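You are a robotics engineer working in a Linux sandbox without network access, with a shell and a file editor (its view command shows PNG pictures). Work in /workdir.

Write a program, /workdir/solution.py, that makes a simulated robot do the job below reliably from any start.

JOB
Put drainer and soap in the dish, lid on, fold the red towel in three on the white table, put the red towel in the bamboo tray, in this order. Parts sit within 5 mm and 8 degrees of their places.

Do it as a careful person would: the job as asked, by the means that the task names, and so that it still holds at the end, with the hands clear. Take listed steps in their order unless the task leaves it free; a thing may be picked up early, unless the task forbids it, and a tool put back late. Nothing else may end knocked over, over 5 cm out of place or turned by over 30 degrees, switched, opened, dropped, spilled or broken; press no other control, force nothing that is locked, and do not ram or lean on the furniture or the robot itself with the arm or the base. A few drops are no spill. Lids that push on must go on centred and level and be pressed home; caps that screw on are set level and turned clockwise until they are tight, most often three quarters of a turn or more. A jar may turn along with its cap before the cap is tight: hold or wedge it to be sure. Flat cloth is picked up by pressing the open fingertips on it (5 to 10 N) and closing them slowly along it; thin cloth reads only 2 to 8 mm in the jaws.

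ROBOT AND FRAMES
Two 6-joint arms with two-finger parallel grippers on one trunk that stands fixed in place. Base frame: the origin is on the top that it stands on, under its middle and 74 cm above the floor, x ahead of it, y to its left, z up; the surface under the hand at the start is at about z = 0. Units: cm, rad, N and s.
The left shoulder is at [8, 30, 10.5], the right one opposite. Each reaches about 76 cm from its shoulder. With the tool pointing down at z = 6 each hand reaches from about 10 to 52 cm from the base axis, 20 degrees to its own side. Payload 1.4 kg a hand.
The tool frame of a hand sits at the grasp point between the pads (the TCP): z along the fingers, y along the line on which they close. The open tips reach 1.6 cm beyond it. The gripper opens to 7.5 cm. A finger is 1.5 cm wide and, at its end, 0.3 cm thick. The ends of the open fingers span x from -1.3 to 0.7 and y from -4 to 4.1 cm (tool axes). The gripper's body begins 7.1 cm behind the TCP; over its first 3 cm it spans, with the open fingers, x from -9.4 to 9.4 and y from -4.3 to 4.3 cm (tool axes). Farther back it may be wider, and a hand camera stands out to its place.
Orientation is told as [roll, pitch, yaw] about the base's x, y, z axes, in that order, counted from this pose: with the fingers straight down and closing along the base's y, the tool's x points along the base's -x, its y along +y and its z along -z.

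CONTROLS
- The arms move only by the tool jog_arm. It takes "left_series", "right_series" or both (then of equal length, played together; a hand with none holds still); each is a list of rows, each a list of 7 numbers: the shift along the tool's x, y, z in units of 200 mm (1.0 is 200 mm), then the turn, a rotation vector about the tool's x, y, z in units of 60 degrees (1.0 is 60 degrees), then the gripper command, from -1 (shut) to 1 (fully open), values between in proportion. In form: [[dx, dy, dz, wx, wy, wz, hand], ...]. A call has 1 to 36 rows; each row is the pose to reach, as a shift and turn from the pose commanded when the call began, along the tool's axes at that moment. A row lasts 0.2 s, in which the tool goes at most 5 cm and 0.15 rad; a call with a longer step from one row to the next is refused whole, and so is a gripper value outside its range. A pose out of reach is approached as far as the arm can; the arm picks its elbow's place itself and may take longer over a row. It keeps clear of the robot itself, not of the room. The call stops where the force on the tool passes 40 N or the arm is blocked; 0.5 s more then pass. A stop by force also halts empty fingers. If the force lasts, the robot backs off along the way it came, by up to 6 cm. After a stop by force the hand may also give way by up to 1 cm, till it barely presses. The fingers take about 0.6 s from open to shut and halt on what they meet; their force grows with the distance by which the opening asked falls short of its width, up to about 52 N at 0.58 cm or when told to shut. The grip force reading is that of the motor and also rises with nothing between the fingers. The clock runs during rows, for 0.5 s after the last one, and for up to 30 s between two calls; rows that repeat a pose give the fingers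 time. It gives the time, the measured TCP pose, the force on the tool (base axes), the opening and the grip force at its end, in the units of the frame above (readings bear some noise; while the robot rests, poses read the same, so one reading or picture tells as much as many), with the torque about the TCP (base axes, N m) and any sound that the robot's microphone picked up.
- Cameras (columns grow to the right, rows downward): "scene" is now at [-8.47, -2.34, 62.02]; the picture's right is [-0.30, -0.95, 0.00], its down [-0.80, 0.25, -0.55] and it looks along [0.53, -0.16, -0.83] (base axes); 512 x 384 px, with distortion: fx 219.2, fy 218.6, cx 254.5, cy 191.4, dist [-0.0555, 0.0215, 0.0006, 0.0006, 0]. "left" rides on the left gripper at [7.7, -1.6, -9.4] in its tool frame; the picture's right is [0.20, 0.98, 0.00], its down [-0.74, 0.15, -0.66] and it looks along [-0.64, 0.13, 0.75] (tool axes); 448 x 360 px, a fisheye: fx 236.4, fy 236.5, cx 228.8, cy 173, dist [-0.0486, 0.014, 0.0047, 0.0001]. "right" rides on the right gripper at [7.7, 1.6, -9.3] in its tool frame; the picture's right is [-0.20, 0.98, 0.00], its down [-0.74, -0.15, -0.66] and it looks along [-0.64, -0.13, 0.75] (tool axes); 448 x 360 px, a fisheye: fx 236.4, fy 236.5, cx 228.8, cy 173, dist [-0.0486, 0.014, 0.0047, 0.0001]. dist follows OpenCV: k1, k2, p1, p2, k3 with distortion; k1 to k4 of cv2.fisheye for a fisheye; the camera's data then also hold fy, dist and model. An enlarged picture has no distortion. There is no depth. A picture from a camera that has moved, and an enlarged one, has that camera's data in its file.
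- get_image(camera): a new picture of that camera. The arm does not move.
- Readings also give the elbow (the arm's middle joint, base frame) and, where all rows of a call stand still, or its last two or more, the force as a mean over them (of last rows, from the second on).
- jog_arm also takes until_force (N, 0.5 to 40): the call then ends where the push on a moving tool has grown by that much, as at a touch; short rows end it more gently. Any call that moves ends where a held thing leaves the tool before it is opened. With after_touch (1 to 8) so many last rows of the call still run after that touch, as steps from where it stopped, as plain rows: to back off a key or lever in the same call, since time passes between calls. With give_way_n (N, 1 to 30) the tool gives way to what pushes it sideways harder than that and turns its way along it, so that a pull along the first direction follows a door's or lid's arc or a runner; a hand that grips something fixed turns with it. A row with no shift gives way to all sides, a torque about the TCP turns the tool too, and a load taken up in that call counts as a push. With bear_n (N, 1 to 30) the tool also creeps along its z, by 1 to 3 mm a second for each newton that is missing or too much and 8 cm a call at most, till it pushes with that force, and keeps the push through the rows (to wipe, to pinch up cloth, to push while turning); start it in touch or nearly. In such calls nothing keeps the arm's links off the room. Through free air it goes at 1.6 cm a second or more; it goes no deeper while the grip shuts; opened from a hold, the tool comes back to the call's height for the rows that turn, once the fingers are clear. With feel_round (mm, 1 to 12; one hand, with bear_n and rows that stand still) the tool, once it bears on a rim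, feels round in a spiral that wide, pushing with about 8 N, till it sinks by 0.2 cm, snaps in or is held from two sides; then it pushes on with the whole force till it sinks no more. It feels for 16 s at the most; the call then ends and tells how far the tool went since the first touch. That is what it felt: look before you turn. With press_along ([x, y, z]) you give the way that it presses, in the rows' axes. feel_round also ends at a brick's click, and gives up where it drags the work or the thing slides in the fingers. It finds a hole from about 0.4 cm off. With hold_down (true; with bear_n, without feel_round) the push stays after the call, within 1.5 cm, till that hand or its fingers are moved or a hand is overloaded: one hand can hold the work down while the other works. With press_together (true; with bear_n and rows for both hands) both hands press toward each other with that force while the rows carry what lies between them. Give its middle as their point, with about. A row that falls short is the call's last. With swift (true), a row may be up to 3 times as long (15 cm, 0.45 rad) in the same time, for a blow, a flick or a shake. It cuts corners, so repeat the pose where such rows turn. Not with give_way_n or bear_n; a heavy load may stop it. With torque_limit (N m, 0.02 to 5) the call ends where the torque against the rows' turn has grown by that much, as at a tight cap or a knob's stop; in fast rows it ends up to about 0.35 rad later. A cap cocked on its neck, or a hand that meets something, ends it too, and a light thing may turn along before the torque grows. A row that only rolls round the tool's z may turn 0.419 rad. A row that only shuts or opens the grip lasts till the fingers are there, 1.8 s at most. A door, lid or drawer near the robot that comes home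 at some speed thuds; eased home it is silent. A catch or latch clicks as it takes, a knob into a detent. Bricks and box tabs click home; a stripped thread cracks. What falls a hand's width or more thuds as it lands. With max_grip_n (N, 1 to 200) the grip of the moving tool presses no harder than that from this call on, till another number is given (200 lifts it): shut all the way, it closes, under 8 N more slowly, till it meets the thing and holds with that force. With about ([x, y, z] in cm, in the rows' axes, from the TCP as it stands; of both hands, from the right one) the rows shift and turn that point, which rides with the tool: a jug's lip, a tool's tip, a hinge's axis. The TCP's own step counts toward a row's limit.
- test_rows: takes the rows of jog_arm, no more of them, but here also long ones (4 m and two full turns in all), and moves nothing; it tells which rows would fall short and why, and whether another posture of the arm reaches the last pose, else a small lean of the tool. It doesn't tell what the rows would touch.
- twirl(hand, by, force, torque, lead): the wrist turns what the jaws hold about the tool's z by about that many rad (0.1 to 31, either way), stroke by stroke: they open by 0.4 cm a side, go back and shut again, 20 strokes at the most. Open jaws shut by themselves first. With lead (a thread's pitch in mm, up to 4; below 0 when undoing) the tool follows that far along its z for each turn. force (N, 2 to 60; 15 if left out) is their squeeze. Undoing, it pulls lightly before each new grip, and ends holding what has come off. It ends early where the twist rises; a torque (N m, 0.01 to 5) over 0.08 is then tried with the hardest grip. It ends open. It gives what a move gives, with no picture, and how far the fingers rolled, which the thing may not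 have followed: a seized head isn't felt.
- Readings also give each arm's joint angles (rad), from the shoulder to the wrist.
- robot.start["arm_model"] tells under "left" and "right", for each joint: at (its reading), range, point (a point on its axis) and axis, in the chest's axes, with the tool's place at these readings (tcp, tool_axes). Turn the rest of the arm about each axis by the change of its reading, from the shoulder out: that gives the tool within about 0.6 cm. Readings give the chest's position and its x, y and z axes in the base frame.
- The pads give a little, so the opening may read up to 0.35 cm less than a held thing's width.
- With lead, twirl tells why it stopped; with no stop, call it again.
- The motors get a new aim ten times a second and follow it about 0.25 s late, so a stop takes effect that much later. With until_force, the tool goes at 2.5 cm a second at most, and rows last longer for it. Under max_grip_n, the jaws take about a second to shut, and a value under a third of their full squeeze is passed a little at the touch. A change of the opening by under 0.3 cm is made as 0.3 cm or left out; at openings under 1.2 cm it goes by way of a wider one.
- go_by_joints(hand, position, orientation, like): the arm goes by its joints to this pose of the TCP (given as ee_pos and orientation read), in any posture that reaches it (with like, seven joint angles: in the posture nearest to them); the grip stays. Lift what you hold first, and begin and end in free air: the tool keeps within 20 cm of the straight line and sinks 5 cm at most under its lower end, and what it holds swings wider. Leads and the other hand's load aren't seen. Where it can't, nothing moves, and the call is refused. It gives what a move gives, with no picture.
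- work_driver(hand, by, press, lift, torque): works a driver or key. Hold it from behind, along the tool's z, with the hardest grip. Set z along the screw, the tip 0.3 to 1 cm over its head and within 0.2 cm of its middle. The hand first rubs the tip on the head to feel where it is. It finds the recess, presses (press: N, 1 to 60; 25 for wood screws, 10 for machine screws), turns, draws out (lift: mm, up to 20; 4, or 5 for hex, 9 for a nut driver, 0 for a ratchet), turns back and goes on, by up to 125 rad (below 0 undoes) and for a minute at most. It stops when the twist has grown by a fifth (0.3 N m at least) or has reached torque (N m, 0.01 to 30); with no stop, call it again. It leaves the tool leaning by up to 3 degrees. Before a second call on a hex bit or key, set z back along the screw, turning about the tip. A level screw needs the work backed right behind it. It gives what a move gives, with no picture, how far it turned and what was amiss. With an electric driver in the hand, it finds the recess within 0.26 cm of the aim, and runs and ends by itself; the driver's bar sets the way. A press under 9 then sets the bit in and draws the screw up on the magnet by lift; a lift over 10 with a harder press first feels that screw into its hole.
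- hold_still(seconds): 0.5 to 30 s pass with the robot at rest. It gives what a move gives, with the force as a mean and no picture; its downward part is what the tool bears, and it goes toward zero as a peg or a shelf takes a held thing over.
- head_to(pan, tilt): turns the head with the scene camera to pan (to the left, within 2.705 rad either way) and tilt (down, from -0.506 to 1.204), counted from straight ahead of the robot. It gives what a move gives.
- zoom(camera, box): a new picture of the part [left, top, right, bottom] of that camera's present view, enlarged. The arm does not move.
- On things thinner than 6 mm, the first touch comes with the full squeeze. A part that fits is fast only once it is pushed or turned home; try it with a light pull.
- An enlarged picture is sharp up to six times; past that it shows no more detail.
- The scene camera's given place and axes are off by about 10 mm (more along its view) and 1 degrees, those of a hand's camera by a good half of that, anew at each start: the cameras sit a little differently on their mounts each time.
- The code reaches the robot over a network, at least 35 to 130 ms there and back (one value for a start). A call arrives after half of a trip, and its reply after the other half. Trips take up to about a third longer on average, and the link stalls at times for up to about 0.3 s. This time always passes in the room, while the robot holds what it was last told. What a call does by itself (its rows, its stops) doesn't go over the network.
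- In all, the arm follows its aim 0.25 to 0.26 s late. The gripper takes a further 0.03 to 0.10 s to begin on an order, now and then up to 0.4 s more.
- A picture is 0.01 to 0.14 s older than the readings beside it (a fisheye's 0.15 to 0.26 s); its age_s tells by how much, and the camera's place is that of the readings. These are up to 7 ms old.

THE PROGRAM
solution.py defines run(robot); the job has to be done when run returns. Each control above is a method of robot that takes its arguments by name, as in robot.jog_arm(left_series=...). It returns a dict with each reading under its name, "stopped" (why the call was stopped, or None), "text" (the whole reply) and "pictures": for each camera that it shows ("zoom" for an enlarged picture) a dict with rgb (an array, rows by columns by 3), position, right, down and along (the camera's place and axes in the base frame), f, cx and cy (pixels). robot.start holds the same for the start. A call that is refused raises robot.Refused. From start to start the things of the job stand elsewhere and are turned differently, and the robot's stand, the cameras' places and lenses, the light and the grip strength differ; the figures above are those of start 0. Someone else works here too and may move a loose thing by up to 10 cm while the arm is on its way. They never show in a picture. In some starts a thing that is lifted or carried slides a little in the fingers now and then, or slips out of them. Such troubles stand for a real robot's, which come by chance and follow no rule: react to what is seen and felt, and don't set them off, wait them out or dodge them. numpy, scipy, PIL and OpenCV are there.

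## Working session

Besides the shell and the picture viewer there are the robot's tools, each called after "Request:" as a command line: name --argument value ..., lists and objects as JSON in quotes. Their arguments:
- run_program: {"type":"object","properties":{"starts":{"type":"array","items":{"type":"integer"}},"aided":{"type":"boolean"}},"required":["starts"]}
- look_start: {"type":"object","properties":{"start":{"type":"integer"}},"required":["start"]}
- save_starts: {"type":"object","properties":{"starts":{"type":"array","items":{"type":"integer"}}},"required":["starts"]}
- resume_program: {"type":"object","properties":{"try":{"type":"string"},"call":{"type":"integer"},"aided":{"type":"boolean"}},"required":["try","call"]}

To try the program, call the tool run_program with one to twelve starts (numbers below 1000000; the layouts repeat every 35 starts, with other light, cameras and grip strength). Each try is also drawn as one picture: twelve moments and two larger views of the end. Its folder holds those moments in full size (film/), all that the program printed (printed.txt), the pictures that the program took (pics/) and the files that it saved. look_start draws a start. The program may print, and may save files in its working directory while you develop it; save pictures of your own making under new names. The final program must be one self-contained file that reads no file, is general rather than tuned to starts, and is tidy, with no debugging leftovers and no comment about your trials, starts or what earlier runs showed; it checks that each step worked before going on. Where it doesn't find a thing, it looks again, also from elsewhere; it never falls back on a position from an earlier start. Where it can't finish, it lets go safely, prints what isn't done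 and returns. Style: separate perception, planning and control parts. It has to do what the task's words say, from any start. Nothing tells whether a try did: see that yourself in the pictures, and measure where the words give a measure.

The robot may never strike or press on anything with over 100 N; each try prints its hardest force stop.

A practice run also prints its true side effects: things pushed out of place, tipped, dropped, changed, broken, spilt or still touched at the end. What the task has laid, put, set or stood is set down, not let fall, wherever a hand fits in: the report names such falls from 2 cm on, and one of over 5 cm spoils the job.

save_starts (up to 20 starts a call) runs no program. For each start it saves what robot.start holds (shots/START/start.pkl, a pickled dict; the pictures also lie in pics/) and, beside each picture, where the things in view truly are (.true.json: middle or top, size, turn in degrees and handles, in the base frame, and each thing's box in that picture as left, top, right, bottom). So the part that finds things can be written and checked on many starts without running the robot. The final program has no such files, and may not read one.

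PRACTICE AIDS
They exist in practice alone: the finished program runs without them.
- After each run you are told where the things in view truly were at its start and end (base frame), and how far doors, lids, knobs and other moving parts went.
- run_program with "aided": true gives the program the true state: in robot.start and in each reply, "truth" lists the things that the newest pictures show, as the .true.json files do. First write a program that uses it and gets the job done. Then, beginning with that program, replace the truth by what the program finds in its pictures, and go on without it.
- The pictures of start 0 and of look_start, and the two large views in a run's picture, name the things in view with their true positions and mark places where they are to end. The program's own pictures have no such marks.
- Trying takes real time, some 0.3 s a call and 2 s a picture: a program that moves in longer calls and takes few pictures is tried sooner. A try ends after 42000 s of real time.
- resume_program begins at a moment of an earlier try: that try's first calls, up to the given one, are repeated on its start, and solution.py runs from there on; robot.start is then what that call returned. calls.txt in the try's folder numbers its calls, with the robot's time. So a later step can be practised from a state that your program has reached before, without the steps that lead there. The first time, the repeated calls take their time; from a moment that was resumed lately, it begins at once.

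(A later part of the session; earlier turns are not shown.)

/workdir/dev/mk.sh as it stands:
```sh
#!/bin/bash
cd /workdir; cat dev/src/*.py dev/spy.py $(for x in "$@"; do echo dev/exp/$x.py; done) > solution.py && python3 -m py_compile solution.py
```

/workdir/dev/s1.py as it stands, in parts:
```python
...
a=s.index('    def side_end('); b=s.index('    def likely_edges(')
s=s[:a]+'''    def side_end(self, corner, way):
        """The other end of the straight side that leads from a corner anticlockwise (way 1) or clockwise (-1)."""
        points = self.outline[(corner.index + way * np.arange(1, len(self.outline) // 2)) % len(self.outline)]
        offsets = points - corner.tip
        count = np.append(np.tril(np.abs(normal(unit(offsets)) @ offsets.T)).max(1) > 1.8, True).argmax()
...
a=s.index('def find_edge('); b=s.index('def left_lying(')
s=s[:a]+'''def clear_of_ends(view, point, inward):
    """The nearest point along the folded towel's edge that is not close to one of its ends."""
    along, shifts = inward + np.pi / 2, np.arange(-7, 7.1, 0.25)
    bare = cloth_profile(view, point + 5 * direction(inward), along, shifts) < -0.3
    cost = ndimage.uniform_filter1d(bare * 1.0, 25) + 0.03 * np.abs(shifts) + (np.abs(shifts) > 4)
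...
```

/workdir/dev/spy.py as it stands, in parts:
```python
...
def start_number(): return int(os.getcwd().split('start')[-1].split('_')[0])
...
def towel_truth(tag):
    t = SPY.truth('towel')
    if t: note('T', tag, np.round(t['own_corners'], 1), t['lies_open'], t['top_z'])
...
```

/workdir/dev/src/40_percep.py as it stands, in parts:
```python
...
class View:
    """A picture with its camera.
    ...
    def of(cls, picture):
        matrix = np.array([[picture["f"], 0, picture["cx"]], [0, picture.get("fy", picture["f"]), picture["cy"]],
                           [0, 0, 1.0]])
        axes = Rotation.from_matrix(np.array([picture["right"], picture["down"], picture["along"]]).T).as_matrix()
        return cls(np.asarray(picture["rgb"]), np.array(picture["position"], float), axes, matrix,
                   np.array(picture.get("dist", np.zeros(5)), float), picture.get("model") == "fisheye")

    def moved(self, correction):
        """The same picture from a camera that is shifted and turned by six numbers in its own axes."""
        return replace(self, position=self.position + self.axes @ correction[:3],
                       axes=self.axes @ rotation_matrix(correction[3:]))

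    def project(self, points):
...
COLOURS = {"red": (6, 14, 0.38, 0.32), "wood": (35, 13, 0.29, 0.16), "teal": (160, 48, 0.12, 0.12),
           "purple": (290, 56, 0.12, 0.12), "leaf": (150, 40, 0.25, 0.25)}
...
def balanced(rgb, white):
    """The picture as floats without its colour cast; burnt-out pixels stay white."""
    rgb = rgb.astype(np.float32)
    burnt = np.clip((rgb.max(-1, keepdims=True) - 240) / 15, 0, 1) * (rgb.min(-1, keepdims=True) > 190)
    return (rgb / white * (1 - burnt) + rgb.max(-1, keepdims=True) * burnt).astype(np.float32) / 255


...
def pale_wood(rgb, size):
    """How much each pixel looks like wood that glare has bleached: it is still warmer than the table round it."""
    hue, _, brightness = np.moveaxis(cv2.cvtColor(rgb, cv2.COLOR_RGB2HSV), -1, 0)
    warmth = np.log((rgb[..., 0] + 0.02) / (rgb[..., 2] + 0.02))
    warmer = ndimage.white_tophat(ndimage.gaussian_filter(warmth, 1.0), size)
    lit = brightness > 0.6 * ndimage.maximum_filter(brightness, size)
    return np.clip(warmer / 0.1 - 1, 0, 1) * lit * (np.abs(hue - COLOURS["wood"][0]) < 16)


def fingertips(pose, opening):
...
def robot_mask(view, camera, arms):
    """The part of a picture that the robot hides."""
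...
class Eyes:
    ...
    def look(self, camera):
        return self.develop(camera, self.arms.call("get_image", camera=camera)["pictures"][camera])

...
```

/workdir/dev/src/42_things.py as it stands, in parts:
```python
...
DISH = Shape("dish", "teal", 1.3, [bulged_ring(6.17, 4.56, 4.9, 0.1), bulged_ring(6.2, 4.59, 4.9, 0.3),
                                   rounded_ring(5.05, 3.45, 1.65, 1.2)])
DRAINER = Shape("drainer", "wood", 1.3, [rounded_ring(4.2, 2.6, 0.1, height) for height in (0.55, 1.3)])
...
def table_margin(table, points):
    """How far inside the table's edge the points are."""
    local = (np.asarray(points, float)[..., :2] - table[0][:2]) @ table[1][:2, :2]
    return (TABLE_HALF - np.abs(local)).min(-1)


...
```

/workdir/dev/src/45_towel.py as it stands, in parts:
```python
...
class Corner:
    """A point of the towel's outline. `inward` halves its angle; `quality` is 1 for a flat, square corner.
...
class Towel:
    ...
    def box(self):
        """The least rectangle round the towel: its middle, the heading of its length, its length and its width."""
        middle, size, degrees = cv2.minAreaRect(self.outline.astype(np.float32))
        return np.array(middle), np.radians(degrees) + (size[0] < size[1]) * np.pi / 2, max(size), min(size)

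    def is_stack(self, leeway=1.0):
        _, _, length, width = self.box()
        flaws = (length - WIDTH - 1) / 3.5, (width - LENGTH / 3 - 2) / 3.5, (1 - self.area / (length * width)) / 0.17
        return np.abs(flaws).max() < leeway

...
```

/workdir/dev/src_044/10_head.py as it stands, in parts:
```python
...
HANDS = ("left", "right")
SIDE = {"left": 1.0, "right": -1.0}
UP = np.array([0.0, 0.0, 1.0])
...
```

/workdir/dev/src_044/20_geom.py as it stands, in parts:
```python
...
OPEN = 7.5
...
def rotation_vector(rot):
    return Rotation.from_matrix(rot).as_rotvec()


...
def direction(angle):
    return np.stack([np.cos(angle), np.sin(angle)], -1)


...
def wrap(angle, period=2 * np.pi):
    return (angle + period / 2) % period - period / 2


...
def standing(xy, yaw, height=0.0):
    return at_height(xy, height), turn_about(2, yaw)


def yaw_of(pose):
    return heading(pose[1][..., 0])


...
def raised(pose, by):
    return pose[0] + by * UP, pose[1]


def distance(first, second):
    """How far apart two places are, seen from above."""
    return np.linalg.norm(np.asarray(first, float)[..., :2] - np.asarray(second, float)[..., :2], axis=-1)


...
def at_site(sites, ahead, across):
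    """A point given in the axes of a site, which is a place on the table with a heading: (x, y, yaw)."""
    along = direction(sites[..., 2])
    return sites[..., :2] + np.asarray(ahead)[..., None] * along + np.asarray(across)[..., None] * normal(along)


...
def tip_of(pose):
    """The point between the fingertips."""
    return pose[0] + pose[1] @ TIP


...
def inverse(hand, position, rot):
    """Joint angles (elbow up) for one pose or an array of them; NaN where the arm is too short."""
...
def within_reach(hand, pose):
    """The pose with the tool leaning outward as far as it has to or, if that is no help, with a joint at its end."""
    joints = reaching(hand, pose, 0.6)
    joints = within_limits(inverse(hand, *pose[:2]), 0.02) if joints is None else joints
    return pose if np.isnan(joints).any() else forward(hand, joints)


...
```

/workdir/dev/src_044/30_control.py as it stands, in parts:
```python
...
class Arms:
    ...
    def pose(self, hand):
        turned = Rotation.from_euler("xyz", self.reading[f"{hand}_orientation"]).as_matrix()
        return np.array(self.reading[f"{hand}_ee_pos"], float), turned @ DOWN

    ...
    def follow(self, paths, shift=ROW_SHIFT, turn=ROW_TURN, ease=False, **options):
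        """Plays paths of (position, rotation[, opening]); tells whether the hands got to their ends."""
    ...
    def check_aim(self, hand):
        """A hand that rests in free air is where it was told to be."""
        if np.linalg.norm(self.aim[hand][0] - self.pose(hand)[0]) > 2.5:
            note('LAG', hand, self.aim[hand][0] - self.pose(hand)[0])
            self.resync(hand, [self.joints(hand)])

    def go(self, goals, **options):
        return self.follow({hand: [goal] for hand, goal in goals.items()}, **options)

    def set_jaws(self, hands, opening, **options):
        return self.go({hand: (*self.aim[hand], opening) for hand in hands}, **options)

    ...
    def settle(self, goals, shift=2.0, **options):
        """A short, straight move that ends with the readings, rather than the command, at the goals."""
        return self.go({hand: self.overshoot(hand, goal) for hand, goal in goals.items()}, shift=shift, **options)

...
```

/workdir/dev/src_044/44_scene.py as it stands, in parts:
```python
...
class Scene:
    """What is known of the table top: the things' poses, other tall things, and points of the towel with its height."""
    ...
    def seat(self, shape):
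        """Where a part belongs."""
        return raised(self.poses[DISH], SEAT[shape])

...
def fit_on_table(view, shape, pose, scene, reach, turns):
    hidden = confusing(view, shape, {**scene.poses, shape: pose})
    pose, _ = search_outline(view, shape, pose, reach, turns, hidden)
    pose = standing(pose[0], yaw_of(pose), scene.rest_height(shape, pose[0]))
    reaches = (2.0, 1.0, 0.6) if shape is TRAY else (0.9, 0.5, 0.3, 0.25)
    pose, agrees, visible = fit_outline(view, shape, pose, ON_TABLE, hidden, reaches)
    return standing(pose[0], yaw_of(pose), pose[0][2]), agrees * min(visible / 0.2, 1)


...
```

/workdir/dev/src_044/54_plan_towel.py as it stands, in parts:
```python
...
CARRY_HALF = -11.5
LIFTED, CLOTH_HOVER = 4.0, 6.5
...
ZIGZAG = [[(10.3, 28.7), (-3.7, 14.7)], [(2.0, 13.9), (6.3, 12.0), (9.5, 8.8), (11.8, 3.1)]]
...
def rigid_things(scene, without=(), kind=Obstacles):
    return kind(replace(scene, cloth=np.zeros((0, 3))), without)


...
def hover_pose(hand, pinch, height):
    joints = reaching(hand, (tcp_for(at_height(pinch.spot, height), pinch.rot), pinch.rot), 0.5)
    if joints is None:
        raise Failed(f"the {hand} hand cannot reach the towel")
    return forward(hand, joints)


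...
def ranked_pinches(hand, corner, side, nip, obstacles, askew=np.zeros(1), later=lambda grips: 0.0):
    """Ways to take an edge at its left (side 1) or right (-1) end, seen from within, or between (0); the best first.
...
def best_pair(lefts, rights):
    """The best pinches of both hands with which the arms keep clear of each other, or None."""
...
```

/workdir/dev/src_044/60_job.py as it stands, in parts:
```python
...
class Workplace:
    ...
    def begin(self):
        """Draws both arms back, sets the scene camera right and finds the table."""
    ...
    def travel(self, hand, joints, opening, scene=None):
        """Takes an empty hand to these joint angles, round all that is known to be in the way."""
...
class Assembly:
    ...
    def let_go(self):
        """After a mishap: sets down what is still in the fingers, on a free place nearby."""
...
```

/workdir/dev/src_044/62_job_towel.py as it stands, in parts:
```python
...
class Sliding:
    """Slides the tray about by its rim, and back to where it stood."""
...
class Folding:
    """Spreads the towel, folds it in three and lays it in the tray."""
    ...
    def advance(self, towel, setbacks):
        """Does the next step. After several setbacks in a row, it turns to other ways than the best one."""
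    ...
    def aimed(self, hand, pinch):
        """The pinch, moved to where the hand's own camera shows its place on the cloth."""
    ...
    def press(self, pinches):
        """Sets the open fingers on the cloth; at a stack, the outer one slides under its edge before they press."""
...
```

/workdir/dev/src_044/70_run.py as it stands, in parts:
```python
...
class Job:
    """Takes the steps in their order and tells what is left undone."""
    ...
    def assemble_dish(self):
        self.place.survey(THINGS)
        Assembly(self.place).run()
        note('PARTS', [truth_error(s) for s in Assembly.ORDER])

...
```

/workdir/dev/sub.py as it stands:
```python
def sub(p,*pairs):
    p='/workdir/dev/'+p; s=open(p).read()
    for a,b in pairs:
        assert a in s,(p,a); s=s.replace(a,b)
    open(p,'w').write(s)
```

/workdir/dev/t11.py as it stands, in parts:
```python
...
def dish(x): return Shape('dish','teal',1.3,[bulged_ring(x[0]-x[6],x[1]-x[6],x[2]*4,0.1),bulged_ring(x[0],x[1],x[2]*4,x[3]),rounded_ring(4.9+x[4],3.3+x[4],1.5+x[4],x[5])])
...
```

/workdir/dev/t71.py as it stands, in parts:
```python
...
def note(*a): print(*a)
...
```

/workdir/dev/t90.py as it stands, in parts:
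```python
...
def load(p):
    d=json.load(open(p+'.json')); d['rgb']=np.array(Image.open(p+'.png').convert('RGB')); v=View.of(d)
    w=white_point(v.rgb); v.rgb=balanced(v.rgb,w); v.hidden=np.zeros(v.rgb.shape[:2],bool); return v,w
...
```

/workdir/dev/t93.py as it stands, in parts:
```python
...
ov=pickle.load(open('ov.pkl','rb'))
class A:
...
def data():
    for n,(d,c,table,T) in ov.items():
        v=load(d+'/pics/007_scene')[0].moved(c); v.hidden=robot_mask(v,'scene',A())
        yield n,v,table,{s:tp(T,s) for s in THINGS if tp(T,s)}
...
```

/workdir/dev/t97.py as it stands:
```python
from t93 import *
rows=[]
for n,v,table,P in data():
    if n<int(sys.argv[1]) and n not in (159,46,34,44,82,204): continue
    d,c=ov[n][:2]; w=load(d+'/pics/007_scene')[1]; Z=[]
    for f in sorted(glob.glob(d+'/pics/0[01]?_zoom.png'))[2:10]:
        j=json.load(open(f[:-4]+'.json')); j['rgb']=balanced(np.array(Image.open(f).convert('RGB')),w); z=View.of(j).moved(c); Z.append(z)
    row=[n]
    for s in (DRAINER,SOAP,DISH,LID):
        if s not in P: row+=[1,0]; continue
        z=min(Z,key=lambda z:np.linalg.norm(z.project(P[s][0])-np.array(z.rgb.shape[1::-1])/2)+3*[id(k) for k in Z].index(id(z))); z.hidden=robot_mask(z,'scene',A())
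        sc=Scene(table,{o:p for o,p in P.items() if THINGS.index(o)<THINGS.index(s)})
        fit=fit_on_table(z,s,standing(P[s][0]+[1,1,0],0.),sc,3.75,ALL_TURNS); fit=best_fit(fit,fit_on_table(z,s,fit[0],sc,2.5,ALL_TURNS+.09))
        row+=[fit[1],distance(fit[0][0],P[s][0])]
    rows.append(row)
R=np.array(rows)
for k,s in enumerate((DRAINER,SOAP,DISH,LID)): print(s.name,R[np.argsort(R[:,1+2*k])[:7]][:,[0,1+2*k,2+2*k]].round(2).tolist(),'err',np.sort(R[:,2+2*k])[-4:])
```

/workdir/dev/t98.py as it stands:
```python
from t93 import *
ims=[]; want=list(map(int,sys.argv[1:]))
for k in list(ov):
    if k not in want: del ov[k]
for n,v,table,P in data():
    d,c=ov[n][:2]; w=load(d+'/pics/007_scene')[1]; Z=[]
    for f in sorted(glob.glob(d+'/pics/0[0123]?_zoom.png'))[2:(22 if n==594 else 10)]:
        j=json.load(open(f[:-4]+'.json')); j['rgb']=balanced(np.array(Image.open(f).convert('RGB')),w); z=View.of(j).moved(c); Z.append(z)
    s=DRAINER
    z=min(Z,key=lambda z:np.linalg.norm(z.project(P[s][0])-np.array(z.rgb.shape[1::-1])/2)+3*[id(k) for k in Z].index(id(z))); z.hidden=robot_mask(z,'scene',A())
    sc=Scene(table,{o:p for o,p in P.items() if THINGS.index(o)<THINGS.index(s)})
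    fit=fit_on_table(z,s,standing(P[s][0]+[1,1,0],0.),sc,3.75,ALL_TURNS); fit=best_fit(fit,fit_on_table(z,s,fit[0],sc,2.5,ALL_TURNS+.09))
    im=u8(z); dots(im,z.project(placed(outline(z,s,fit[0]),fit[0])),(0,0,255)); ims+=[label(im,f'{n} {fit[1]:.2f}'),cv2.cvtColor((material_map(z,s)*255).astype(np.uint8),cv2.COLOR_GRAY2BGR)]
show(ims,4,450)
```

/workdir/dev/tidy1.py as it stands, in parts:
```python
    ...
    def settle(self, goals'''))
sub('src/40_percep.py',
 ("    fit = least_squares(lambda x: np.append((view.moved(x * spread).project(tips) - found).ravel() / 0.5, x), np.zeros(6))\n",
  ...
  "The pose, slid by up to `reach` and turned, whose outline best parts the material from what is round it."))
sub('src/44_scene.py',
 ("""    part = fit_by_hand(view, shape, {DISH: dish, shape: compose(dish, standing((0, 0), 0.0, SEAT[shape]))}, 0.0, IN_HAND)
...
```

View /workdir/dev/t.png

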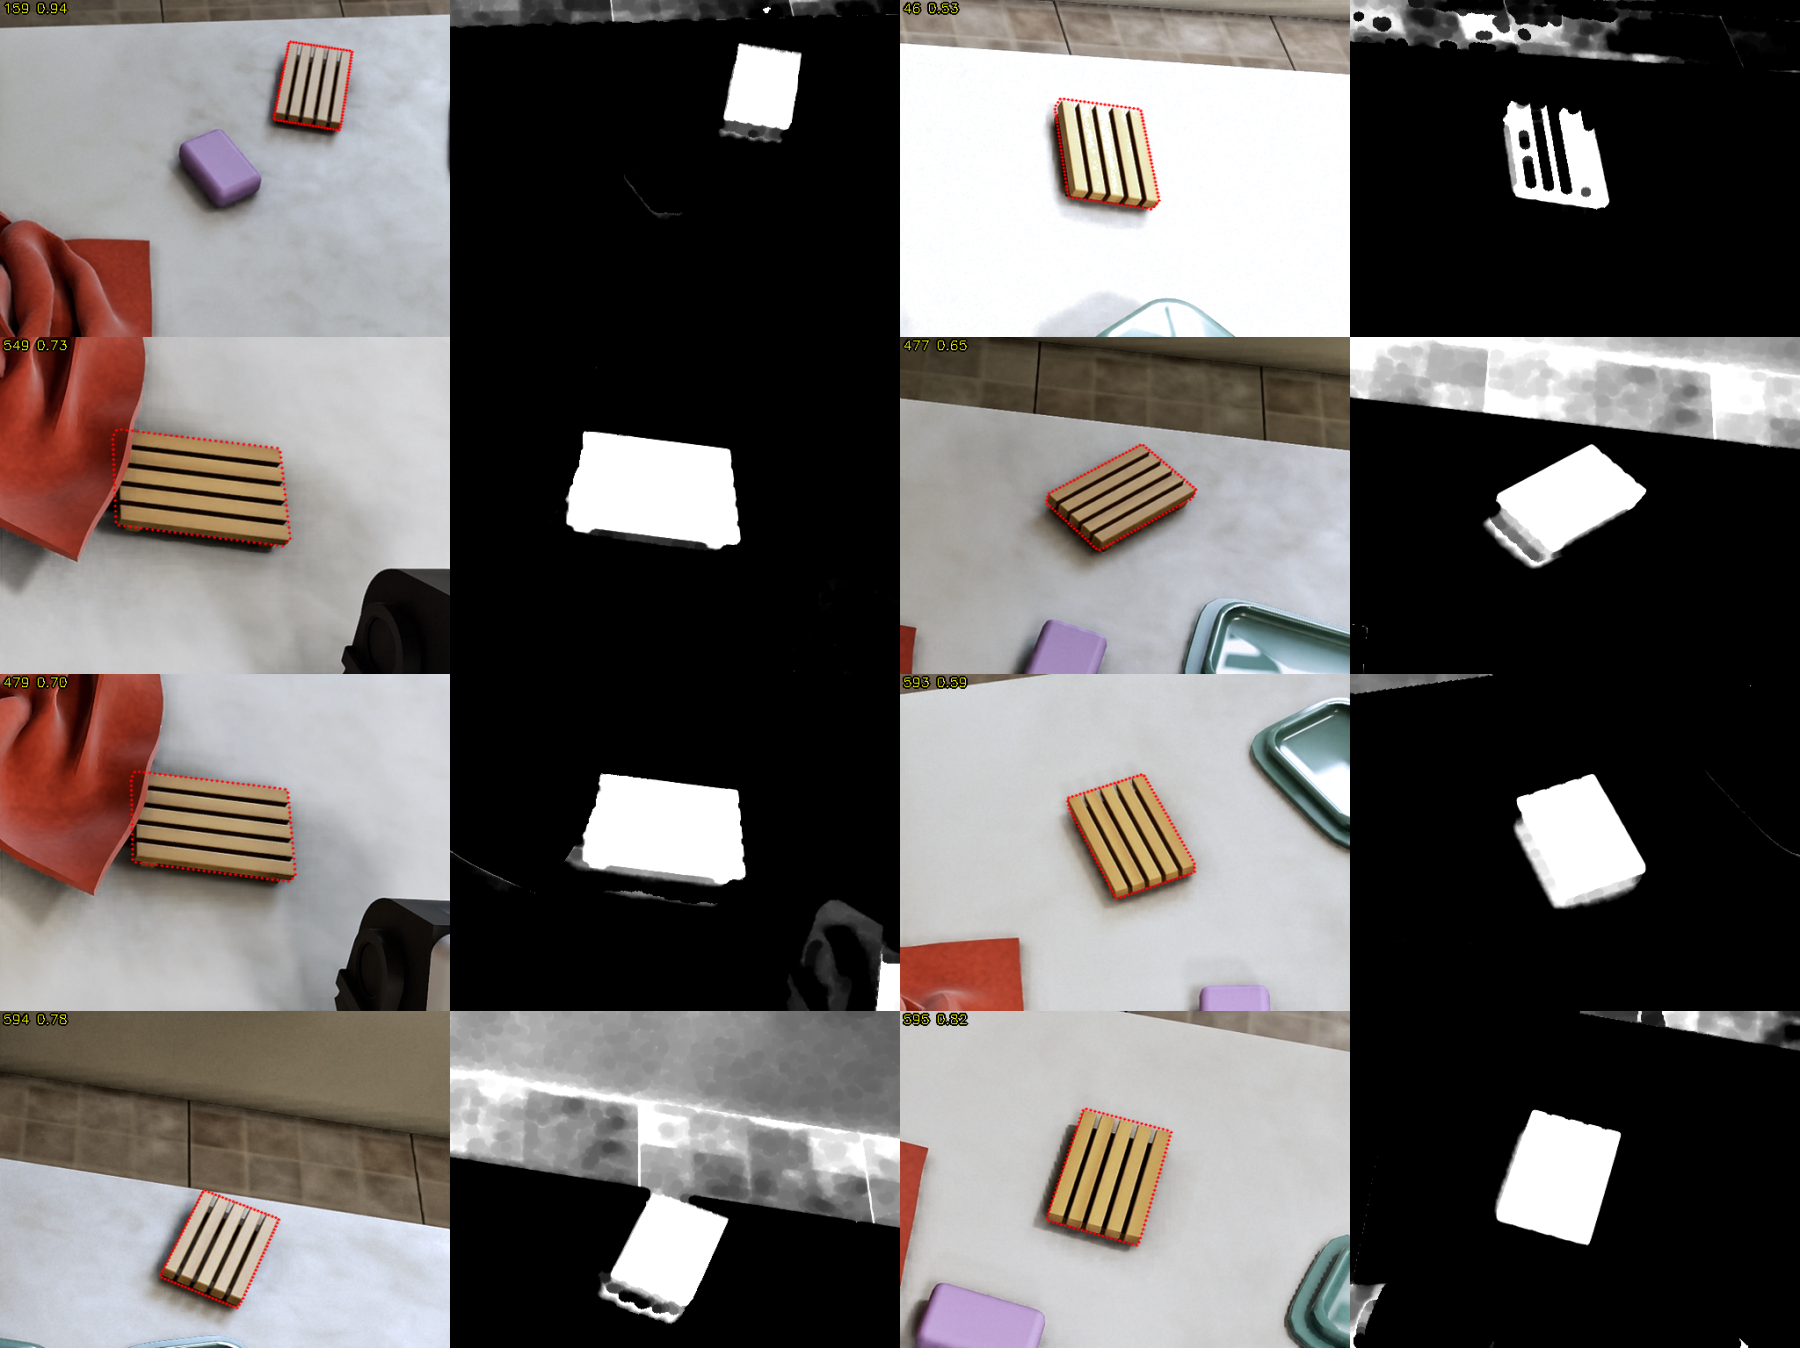

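```bash
cd /workdir/dev; python3 - <<'EOF'
from sub import sub
sub('src/40_percep.py',
('''    warmer = ndimage.white_tophat(ndimage.gaussian_filter(warmth, 1.0), size)
    lit = brightness > 0.6 * ndimage.maximum_filter(brightness, size)
    return np.clip(warmer / 0.1 - 1, 0, 1) * lit * (np.abs(hue - COLOURS["wood"][0]) < 16)
''','''    lit = brightness > 0.6 * ndimage.maximum_filter(brightness, size)
    warmer = ndimage.white_tophat(ndimage.gaussian_filter(warmth, 1.0), size) * lit * (np.abs(hue - 42) < 23)
    return np.clip((warmer - np.maximum(0.33 * ndimage.maximum_filter(warmer, size), 0.15)) / 0.1 + 0.5, 0, 1)
'''))
sub('src/44_scene.py',
('''    return standing(pose[0], yaw_of(pose), pose[0][2]), agrees * min(visible / 0.2, 1)
''','''    score = agrees * min(visible / 0.2, 1) * (table_margin(scene.table, pose[0]) > 0.5)
    return standing(pose[0], yaw_of(pose), pose[0][2]), score
'''))
EOF
(python3 t97.py 400 | head -1) & python3 t95.py | grep -A1 drainer; wait
```

```text
drainer 188 []
[1. 1. 2. 7.]
--
drainer 65 [(1055, 99), (1096, 99), (1124, 99)]
[ 1.  2.  5. 12.]
drainer [[46.0, 0.47, 0.67], [530.0, 0.52, 0.63], [477.0, 0.62, 0.1], [479.0, 0.68, 0.04], [584.0, 0.7, 0.09], [549.0, 0.72, 0.06], [579.0, 0.72, 0.79]] err [0.51 0.63 0.67 0.79]
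```

```bash
cd /workdir/dev; python3 - <<'EOF'
from sub import sub
sub('src/40_percep.py',
('''    return np.clip((warmer - np.maximum(0.33 * ndimage.maximum_filter(warmer, size), 0.15)) / 0.1 + 0.5, 0, 1)
''','''    usual = ndimage.uniform_filter(warmer ** 2, size) / (ndimage.uniform_filter(warmer, size) + 1e-3)
    return np.clip((warmer - np.clip(0.4 * usual, 0.15, 0.3)) / 0.1 + 0.5, 0, 1)
'''))
EOF
(python3 t97.py 400 | head -1) & python3 t95.py | grep -A1 drainer; wait; python3 t98.py 46 593 477 530 579 594 595 159
```

```text
drainer 188 []
[1. 1. 2. 7.]
--
drainer 65 [(1055, 99), (1096, 99), (1124, 99)]
[ 1.  3.  5. 12.]
drainer [[46.0, 0.55, 0.41], [477.0, 0.66, 0.15], [479.0, 0.69, 0.04], [584.0, 0.71, 0.09], [549.0, 0.73, 0.06], [593.0, 0.79, 0.28], [595.0, 0.79, 0.17]] err [0.38 0.41 0.41 0.51]
```

View /workdir/dev/t.png

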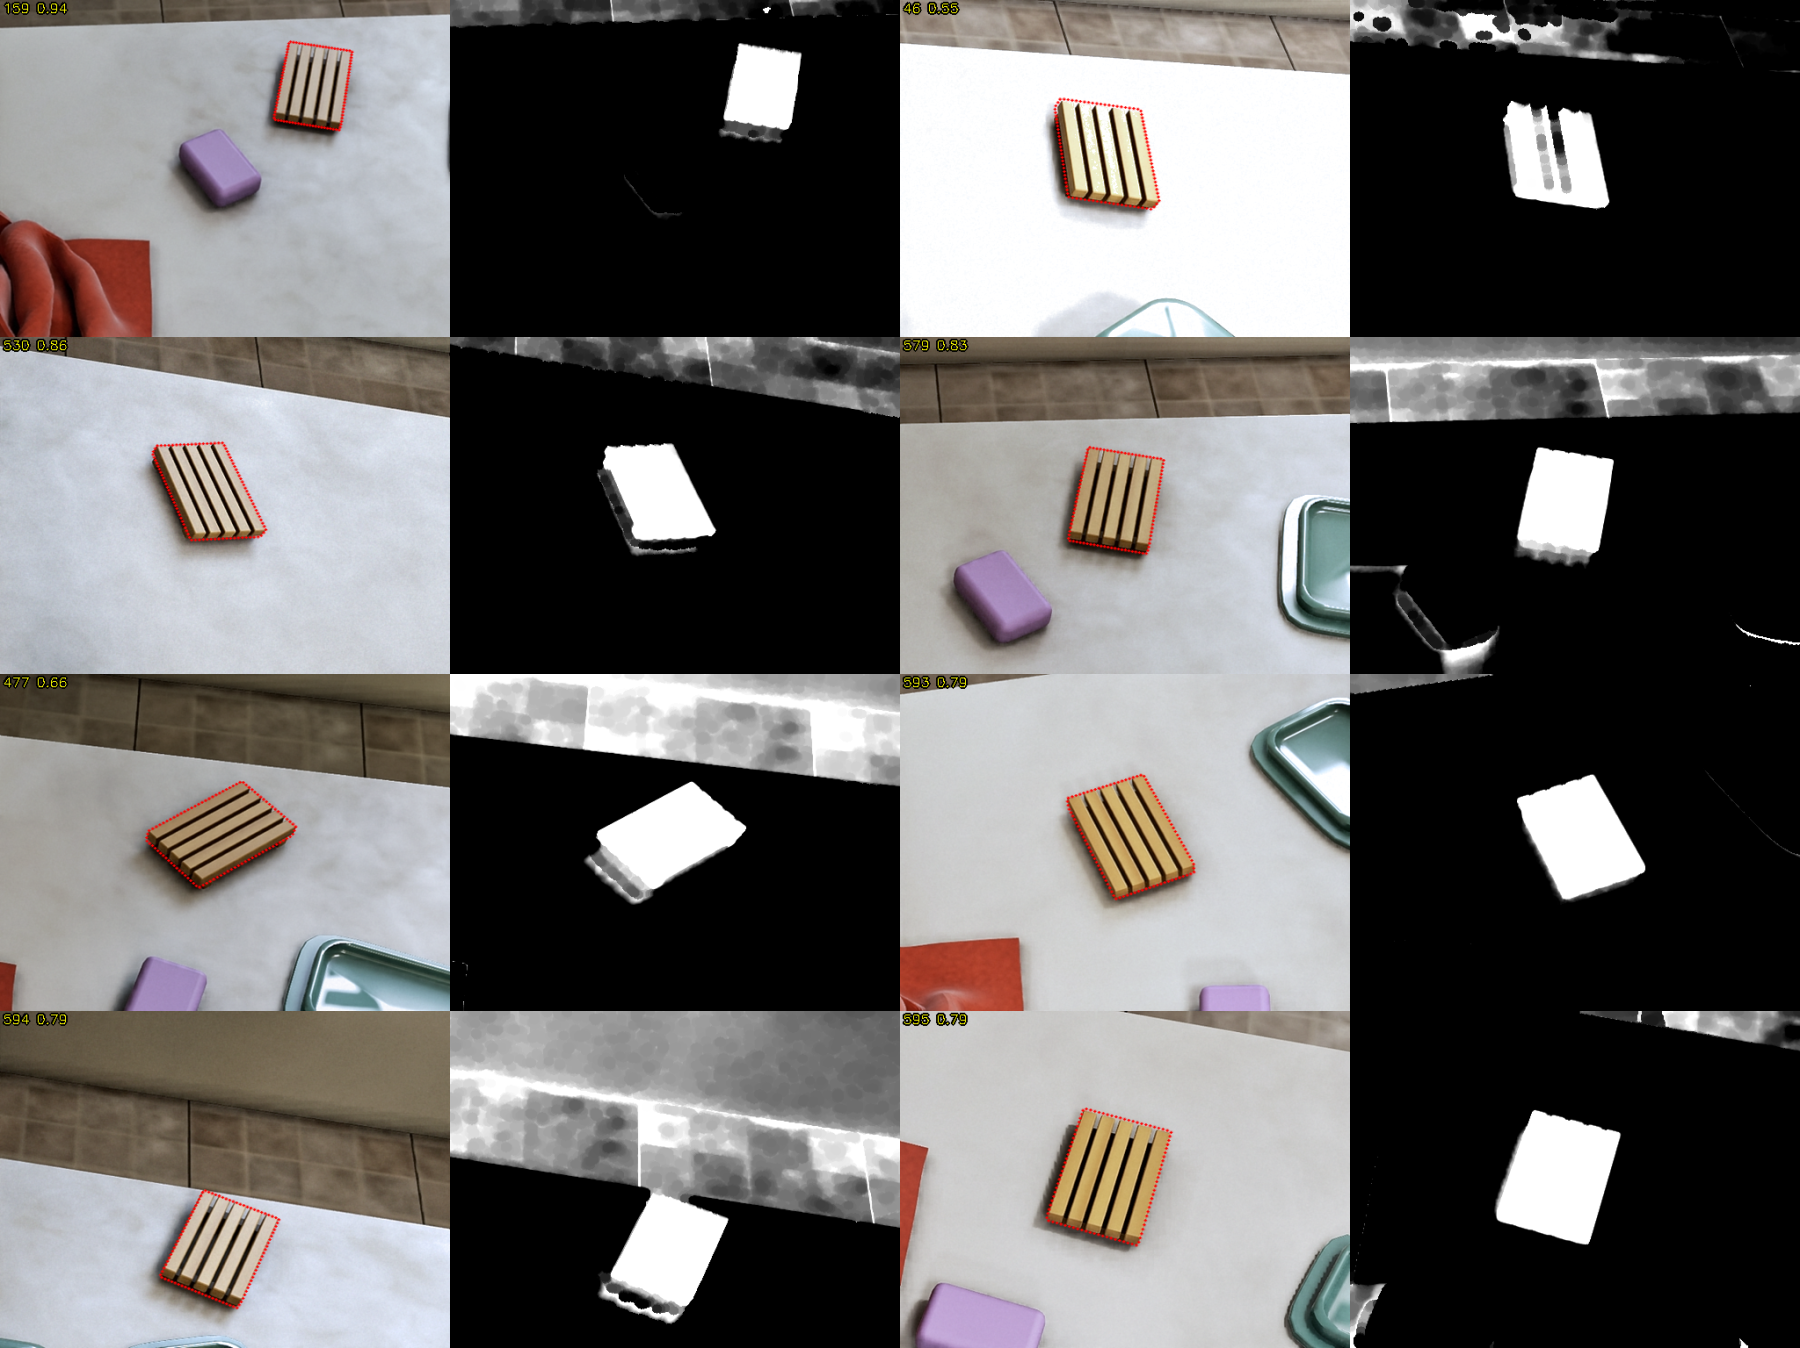

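```bash
cd /workdir/dev; python3 - <<'EOF'
from sub import sub
sub('src/40_percep.py',("    warmth = np.log((rgb[..., 0] + 0.02) / (rgb[..., 2] + 0.02))\n","    warmth = np.maximum(np.log((rgb[..., 0] + 0.02) / (rgb[..., 2] + 0.02)), -0.1)\n"))
EOF
cat > t99.py <<'EOF'
from t93 import *
import lib
rows=[]; real=lib.pale_wood
for k in list(ov):
    if k<400 and k not in (46,159): del ov[k]
for n,v,table,P in data():
    if DISH not in P: continue
    d,c=ov[n][:2]; w=load(d+'/pics/007_scene')[1]
    for f in sorted(glob.glob(d+'/pics/0[3-7]?_zoom.png')):
        j=json.load(open(f[:-4]+'.json')); j['rgb']=balanced(np.array(Image.open(f).convert('RGB')),w); z=View.of(j).moved(c)
        px=z.project(P[DISH][0]+1.9*UP)
        if np.linalg.norm(px-np.array(z.rgb.shape[1::-1])/2)>60: continue
        x,y=px.astype(int)
        if real(z.rgb,150)[y-20:y+20,x-20:x+20].mean()<0.3: continue
        z.hidden=robot_mask(z,'scene',A()); sc=Scene(table,{}); dish=fit_on_table(z,DISH,P[DISH],sc,2.,(-.12,0,.12))[0]; sc.poses[DISH]=dish
        out=[]
        for g in (lambda a,b:0*a[...,0],real):
            lib.pale_wood=g; out.append(fit_on_table(z,DRAINER,sc.seat(DRAINER),sc,1.,(-.12,0,.12)))
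        rows.append([n,out[0][1],out[1][1],distance(out[0][0][0],out[1][0][0]),distance(out[0][0][0],dish[0]),distance(out[1][0][0],dish[0])]); break
R=np.array(rows); print(len(R)); print(R[np.argsort(R[:,2])[:6]]); print(R[np.argsort(-R[:,3])[:6]]); print(R.mean(0))
EOF
(python3 t97.py 400 | head -1) & python3 t99.py; wait; python3 t95.py | grep drainer
```

```text
101
[[595.     0.68   0.68   0.     0.22   0.22]
 [558.     0.76   0.76   0.     0.24   0.24]
 [485.     0.73   0.77   0.     0.26   0.26]
 [548.     0.77   0.78   0.     0.13   0.12]
 [587.     0.82   0.83   0.03   0.09   0.1 ]
 [433.     0.86   0.88   0.     0.22   0.23]]
[[550.     0.82   0.94   0.05   0.24   0.23]
 [477.     0.95   0.97   0.05   0.21   0.17]
 [568.     0.92   0.93   0.03   0.27   0.26]
 [587.     0.82   0.83   0.03   0.09   0.1 ]
 [576.     0.98   0.97   0.03   0.34   0.32]
 [ 46.     0.9    0.92   0.02   0.04   0.02]]
[529.92   0.93   0.94   0.01   0.19   0.19]
drainer [[46.0, 0.55, 0.41], [477.0, 0.66, 0.15], [479.0, 0.69, 0.04], [584.0, 0.71, 0.09], [549.0, 0.73, 0.06], [593.0, 0.79, 0.28], [595.0, 0.79, 0.17]] err [0.38 0.41 0.41 0.51]
drainer 188 []
drainer 65 [(1055, 99), (1096, 99), (1124, 99)]
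```

```bash
cd /workdir/dev; grep -n -A14 "^def hover_pose\|^def slid_under" src/54_plan_towel.py | cut -d- -f2-; sed -n '/def take(self, move)/,/def stroke/p' src/62_job_towel.py; cat exp/light.py
```

```text
233:def hover_pose(hand, pinch, height):
    joints = reaching(hand, (tcp_for(at_height(pinch.spot, height), pinch.rot), pinch.rot), 0.5)
    if joints is None:
        raise Failed(f"the {hand} hand cannot reach the towel")
    return forward(hand, joints)


240:def slid_under(hand, pinch, touching):
    """The pose in which the outer finger, which touches the table, has slid inward."""
    goal = hover_pose(hand, replace(pinch, spot=pinch.spot - pinch.nip.slide * direction(pinch.outward)), 0.0)
    now, then = (fingertips(pose, pinch.nip.opening)[:, 2].min() for pose in (touching, goal))
    return raised(goal, now - then)


def withdrawal(hand, pose, yaw, onward, obstacles):
    """A hand's way out of the cloth.

    It goes onward while the fingers open, the lower one keeping its height, then back and up, as steeply as it takes to
    keep clear of things.
    """
    def way_back(rise):
        return [within_reach(hand, (position + step + by * unit(rise * UP - rot[:, 2]), rot)) for by in (2.4, 4.8, 7)]
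    def take(self, move):
        """Pinches the cloth up with each hand; a hand that comes up empty, or misses a layer, tries again."""
        pinches = dict(move.pinches)
        for hand, pinch in pinches.items():
            note('pinch', hand, pinch.spot, np.arccos(-pinch.rot[2, 2]), pinch.cost)
            self.place.travel(hand, inverse(hand, *hover_pose(hand, pinch, CLOTH_HOVER)), OPEN)
        self.hold, self.yaw = move.hold, move.yaw
        for tries_left in (2, 1, 0):
            self.arms.settle({hand: (*hover_pose(hand, pinch, 3.0 + pinch.nip.rise / 2), pinch.nip.opening)
                              for hand, pinch in pinches.items()})
            pinches = {hand: self.aimed(hand, pinch) for hand, pinch in pinches.items()}
            self.press(pinches)
            note('pressed', {hand: (tip_of(self.arms.pose(hand)) - at_height(pinch.spot, 0), self.arms.reading[hand + '_wrist_force']) for hand, pinch in pinches.items()})
            keep_hands(self.eyes, pinches, 'pressed')
            self.arms.set_jaws(pinches, 0.0)
            missed = [hand for hand, pinch in pinches.items()
                      if tries_left and pinch.nip is AT_STACK and left_lying(self.eyes.look(hand), pinch.corner)]
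            note('missed', missed)
            self.arms.follow({hand: [hover_pose(hand, pinch, height) for height in (1.0, LIFTED)]
                              for hand, pinch in pinches.items()}, shift=2.5)
            for hand in pinches:
                self.arms.check_aim(hand)
            note('lifted', {hand: self.arms.width(hand) for hand in pinches})
            keep_hands(self.eyes, pinches, 'lifted')
            pinches = {hand: pinch for hand, pinch in pinches.items()
                       if hand in missed or self.arms.width(hand) < (pinch.nip if tries_left else AT_EDGE).thickness}
            if not pinches:
                self.doubted = False
                return
        raise Failed("the fingers get no hold of the towel")

    def aimed(self, hand, pinch):
        """The pinch, moved to where the hand's own camera shows its place on the cloth."""
        view, corner, inward = self.eyes.look(hand), pinch.corner, pinch.outward + np.pi
        if corner.juts:
            tip, _, score = find_corner(view, corner.tip, corner.inward, reach=3.0 + pinch.nip.rise / 3)
            note('flat', hand, tip - corner.tip)
            tip = seen_twice(tip, view.position, corner.tip, self.head, pinch.nip.rise)
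        else:
            guess = clear_of_ends(view, corner.tip, inward) if pinch.nip is AT_STACK else corner.tip
            tip, score = find_edge(view, guess, inward)
        note('aimed', hand, tip - corner.tip, score)
        if score < 0.45 and not self.doubted:
            self.doubted = True
            raise Failed("the towel is not where it was seen")
        if score < (0.75 if corner.juts else 0.45):
            return pinch
        return replace(pinch, corner=replace(corner, tip=tip), spot=pinch.spot + tip - corner.tip)

    def press(self, pinches):
        """Sets the open fingers on the cloth; at a stack, the outer one slides under its edge before they press."""
        paths = {}
        for hand, pinch in pinches.items():
            above = self.arms.overshoot(hand, hover_pose(hand, pinch, pinch.nip.height + 1.2))
            touching = within_reach(hand, raised(above, -1.2))
            force = 4.0 if pinch.nip.slide else pinch.nip.press
            paths[hand] = [above, above, touching, pressing(hand, touching, force)]
        self.arms.follow(paths, shift=1.1, max_grip_n=200)
        goals = {hand: slid_under(hand, pinch, self.arms.pose(hand))
                 for hand, pinch in pinches.items() if pinch.nip.slide}
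        if goals:
            self.arms.settle(goals, shift=0.8)
            for hand, goal in goals.items():
                self.arms.coax(hand, goal, -direction(pinches[hand].outward))
            self.arms.go({hand: pressing(hand, self.arms.aim[hand], pinches[hand].nip.press) for hand in goals})

    def stroke(self, site, legs, later=()):

def keep_hands(*a): pass
def keep_scene(*a): pass
def keep_fit(*a): pass
class suppress:
    def __init__(s, k): s.k = k
    def __enter__(s): pass
    def __exit__(s, t, e, tb):
        if t and issubclass(t, s.k): note('failed', e); return True
run = guarded(run)
```

```bash
cd /workdir/dev
cat > exp/e19.py <<'EOF'
def keep_hands(*a): pass
def keep_scene(*a): pass
def keep_fit(*a): pass
VAR = dict(A=AT_STACK, B=replace(AT_STACK, slide=4.0), C=replace(AT_STACK, press=10.0), D=replace(AT_STACK, slide=4.0, lean=0.3, press=8.0))
@guarded
def run(robot):
    global AT_STACK
    n = start_number()
    ZIGZAG[0][1] = (-5.2, 13.9); ZIGZAG[1][:] = [(0.0, 13.1), (4.0, 11.3), (7.0, 8.3), (9.0, 3.1)]
    J = Job(robot); J.place.begin(); J.assemble_dish(); F = Folding(J.place, Sliding(J.place)); A = F.arms
    for k in range(5):
        try:
            towel = F.look()
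            if F.folded is not None: break
            F.advance(towel, 0)
        except Failed as e: note('failed', e); F.let_go()
    if not towel.is_stack(1.3): return note('NO STACK')
    middle, along, _, width = towel.box(); across = F.folded + wrap(along + np.pi / 2 - F.folded, np.pi); stack = np.array([*middle, across])
    spots = {h: Corner(at_site(stack, width / 2 - 0.25, SIDE[h] * CARRY_HALF), across + np.pi, juts=False) for h in HANDS}
    for k, name in enumerate(['ABCDABCD', 'BDACBDAC', 'CADBCADB', 'DCBADCBA'][n % 4]):
        AT_STACK = VAR[name]
        pinches = best_pair(*(ranked_pinches(h, spots[h], 0, AT_STACK, rigid_things(F.scene)) for h in HANDS))
        if not pinches: note('no pinch'); continue
        try:
            for h, p in pinches.items():
                if k == 0 or np.linalg.norm(rotation_vector(A.aim[h][1].T @ p.rot)) > 0.8: F.place.travel(h, inverse(h, *hover_pose(h, p, CLOTH_HOVER)), OPEN)
            A.settle({h: (*hover_pose(h, p, 3.0), p.nip.opening) for h, p in pinches.items()}); F.doubted = True
            pinches = {h: F.aimed(h, p) for h, p in pinches.items()}; spots = {h: p.corner for h, p in pinches.items()}
            note('VAR', name, [[*p.corner.tip, p.outward, np.arccos(-p.rot[2, 2])] for p in pinches.values()]); towel_truth('before')
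            F.press(pinches); note('pressed', [tip_of(A.pose(h)) for h in HANDS]); A.set_jaws(HANDS, 0.0); note('shut', [tip_of(A.pose(h)) for h in HANDS])
            slid = {h: replace(p, spot=p.spot - 2.5 * direction(p.outward)) for h, p in pinches.items()}
            A.follow({h: [hover_pose(h, p, z) for z in (2.0, 5.0)] for h, p in slid.items()}, shift=2.5)
            for h in HANDS: A.check_aim(h); F.eyes.look(h)
            note('UP', [A.width(h) for h in HANDS]); towel_truth('up')
            A.go({h: hover_pose(h, p, 2.3) for h, p in slid.items()}); A.set_jaws(HANDS, 7.0)
            A.go({h: hover_pose(h, p, 5.0) for h, p in slid.items()})
        except Failed as e: note('failed', e); A.set_jaws(HANDS, 7.0); A.go({h: within_reach(h, raised(A.pose(h), 3)) for h in HANDS})
    F.look()
EOF
bash mk.sh e19
```

```text
(no output)
```

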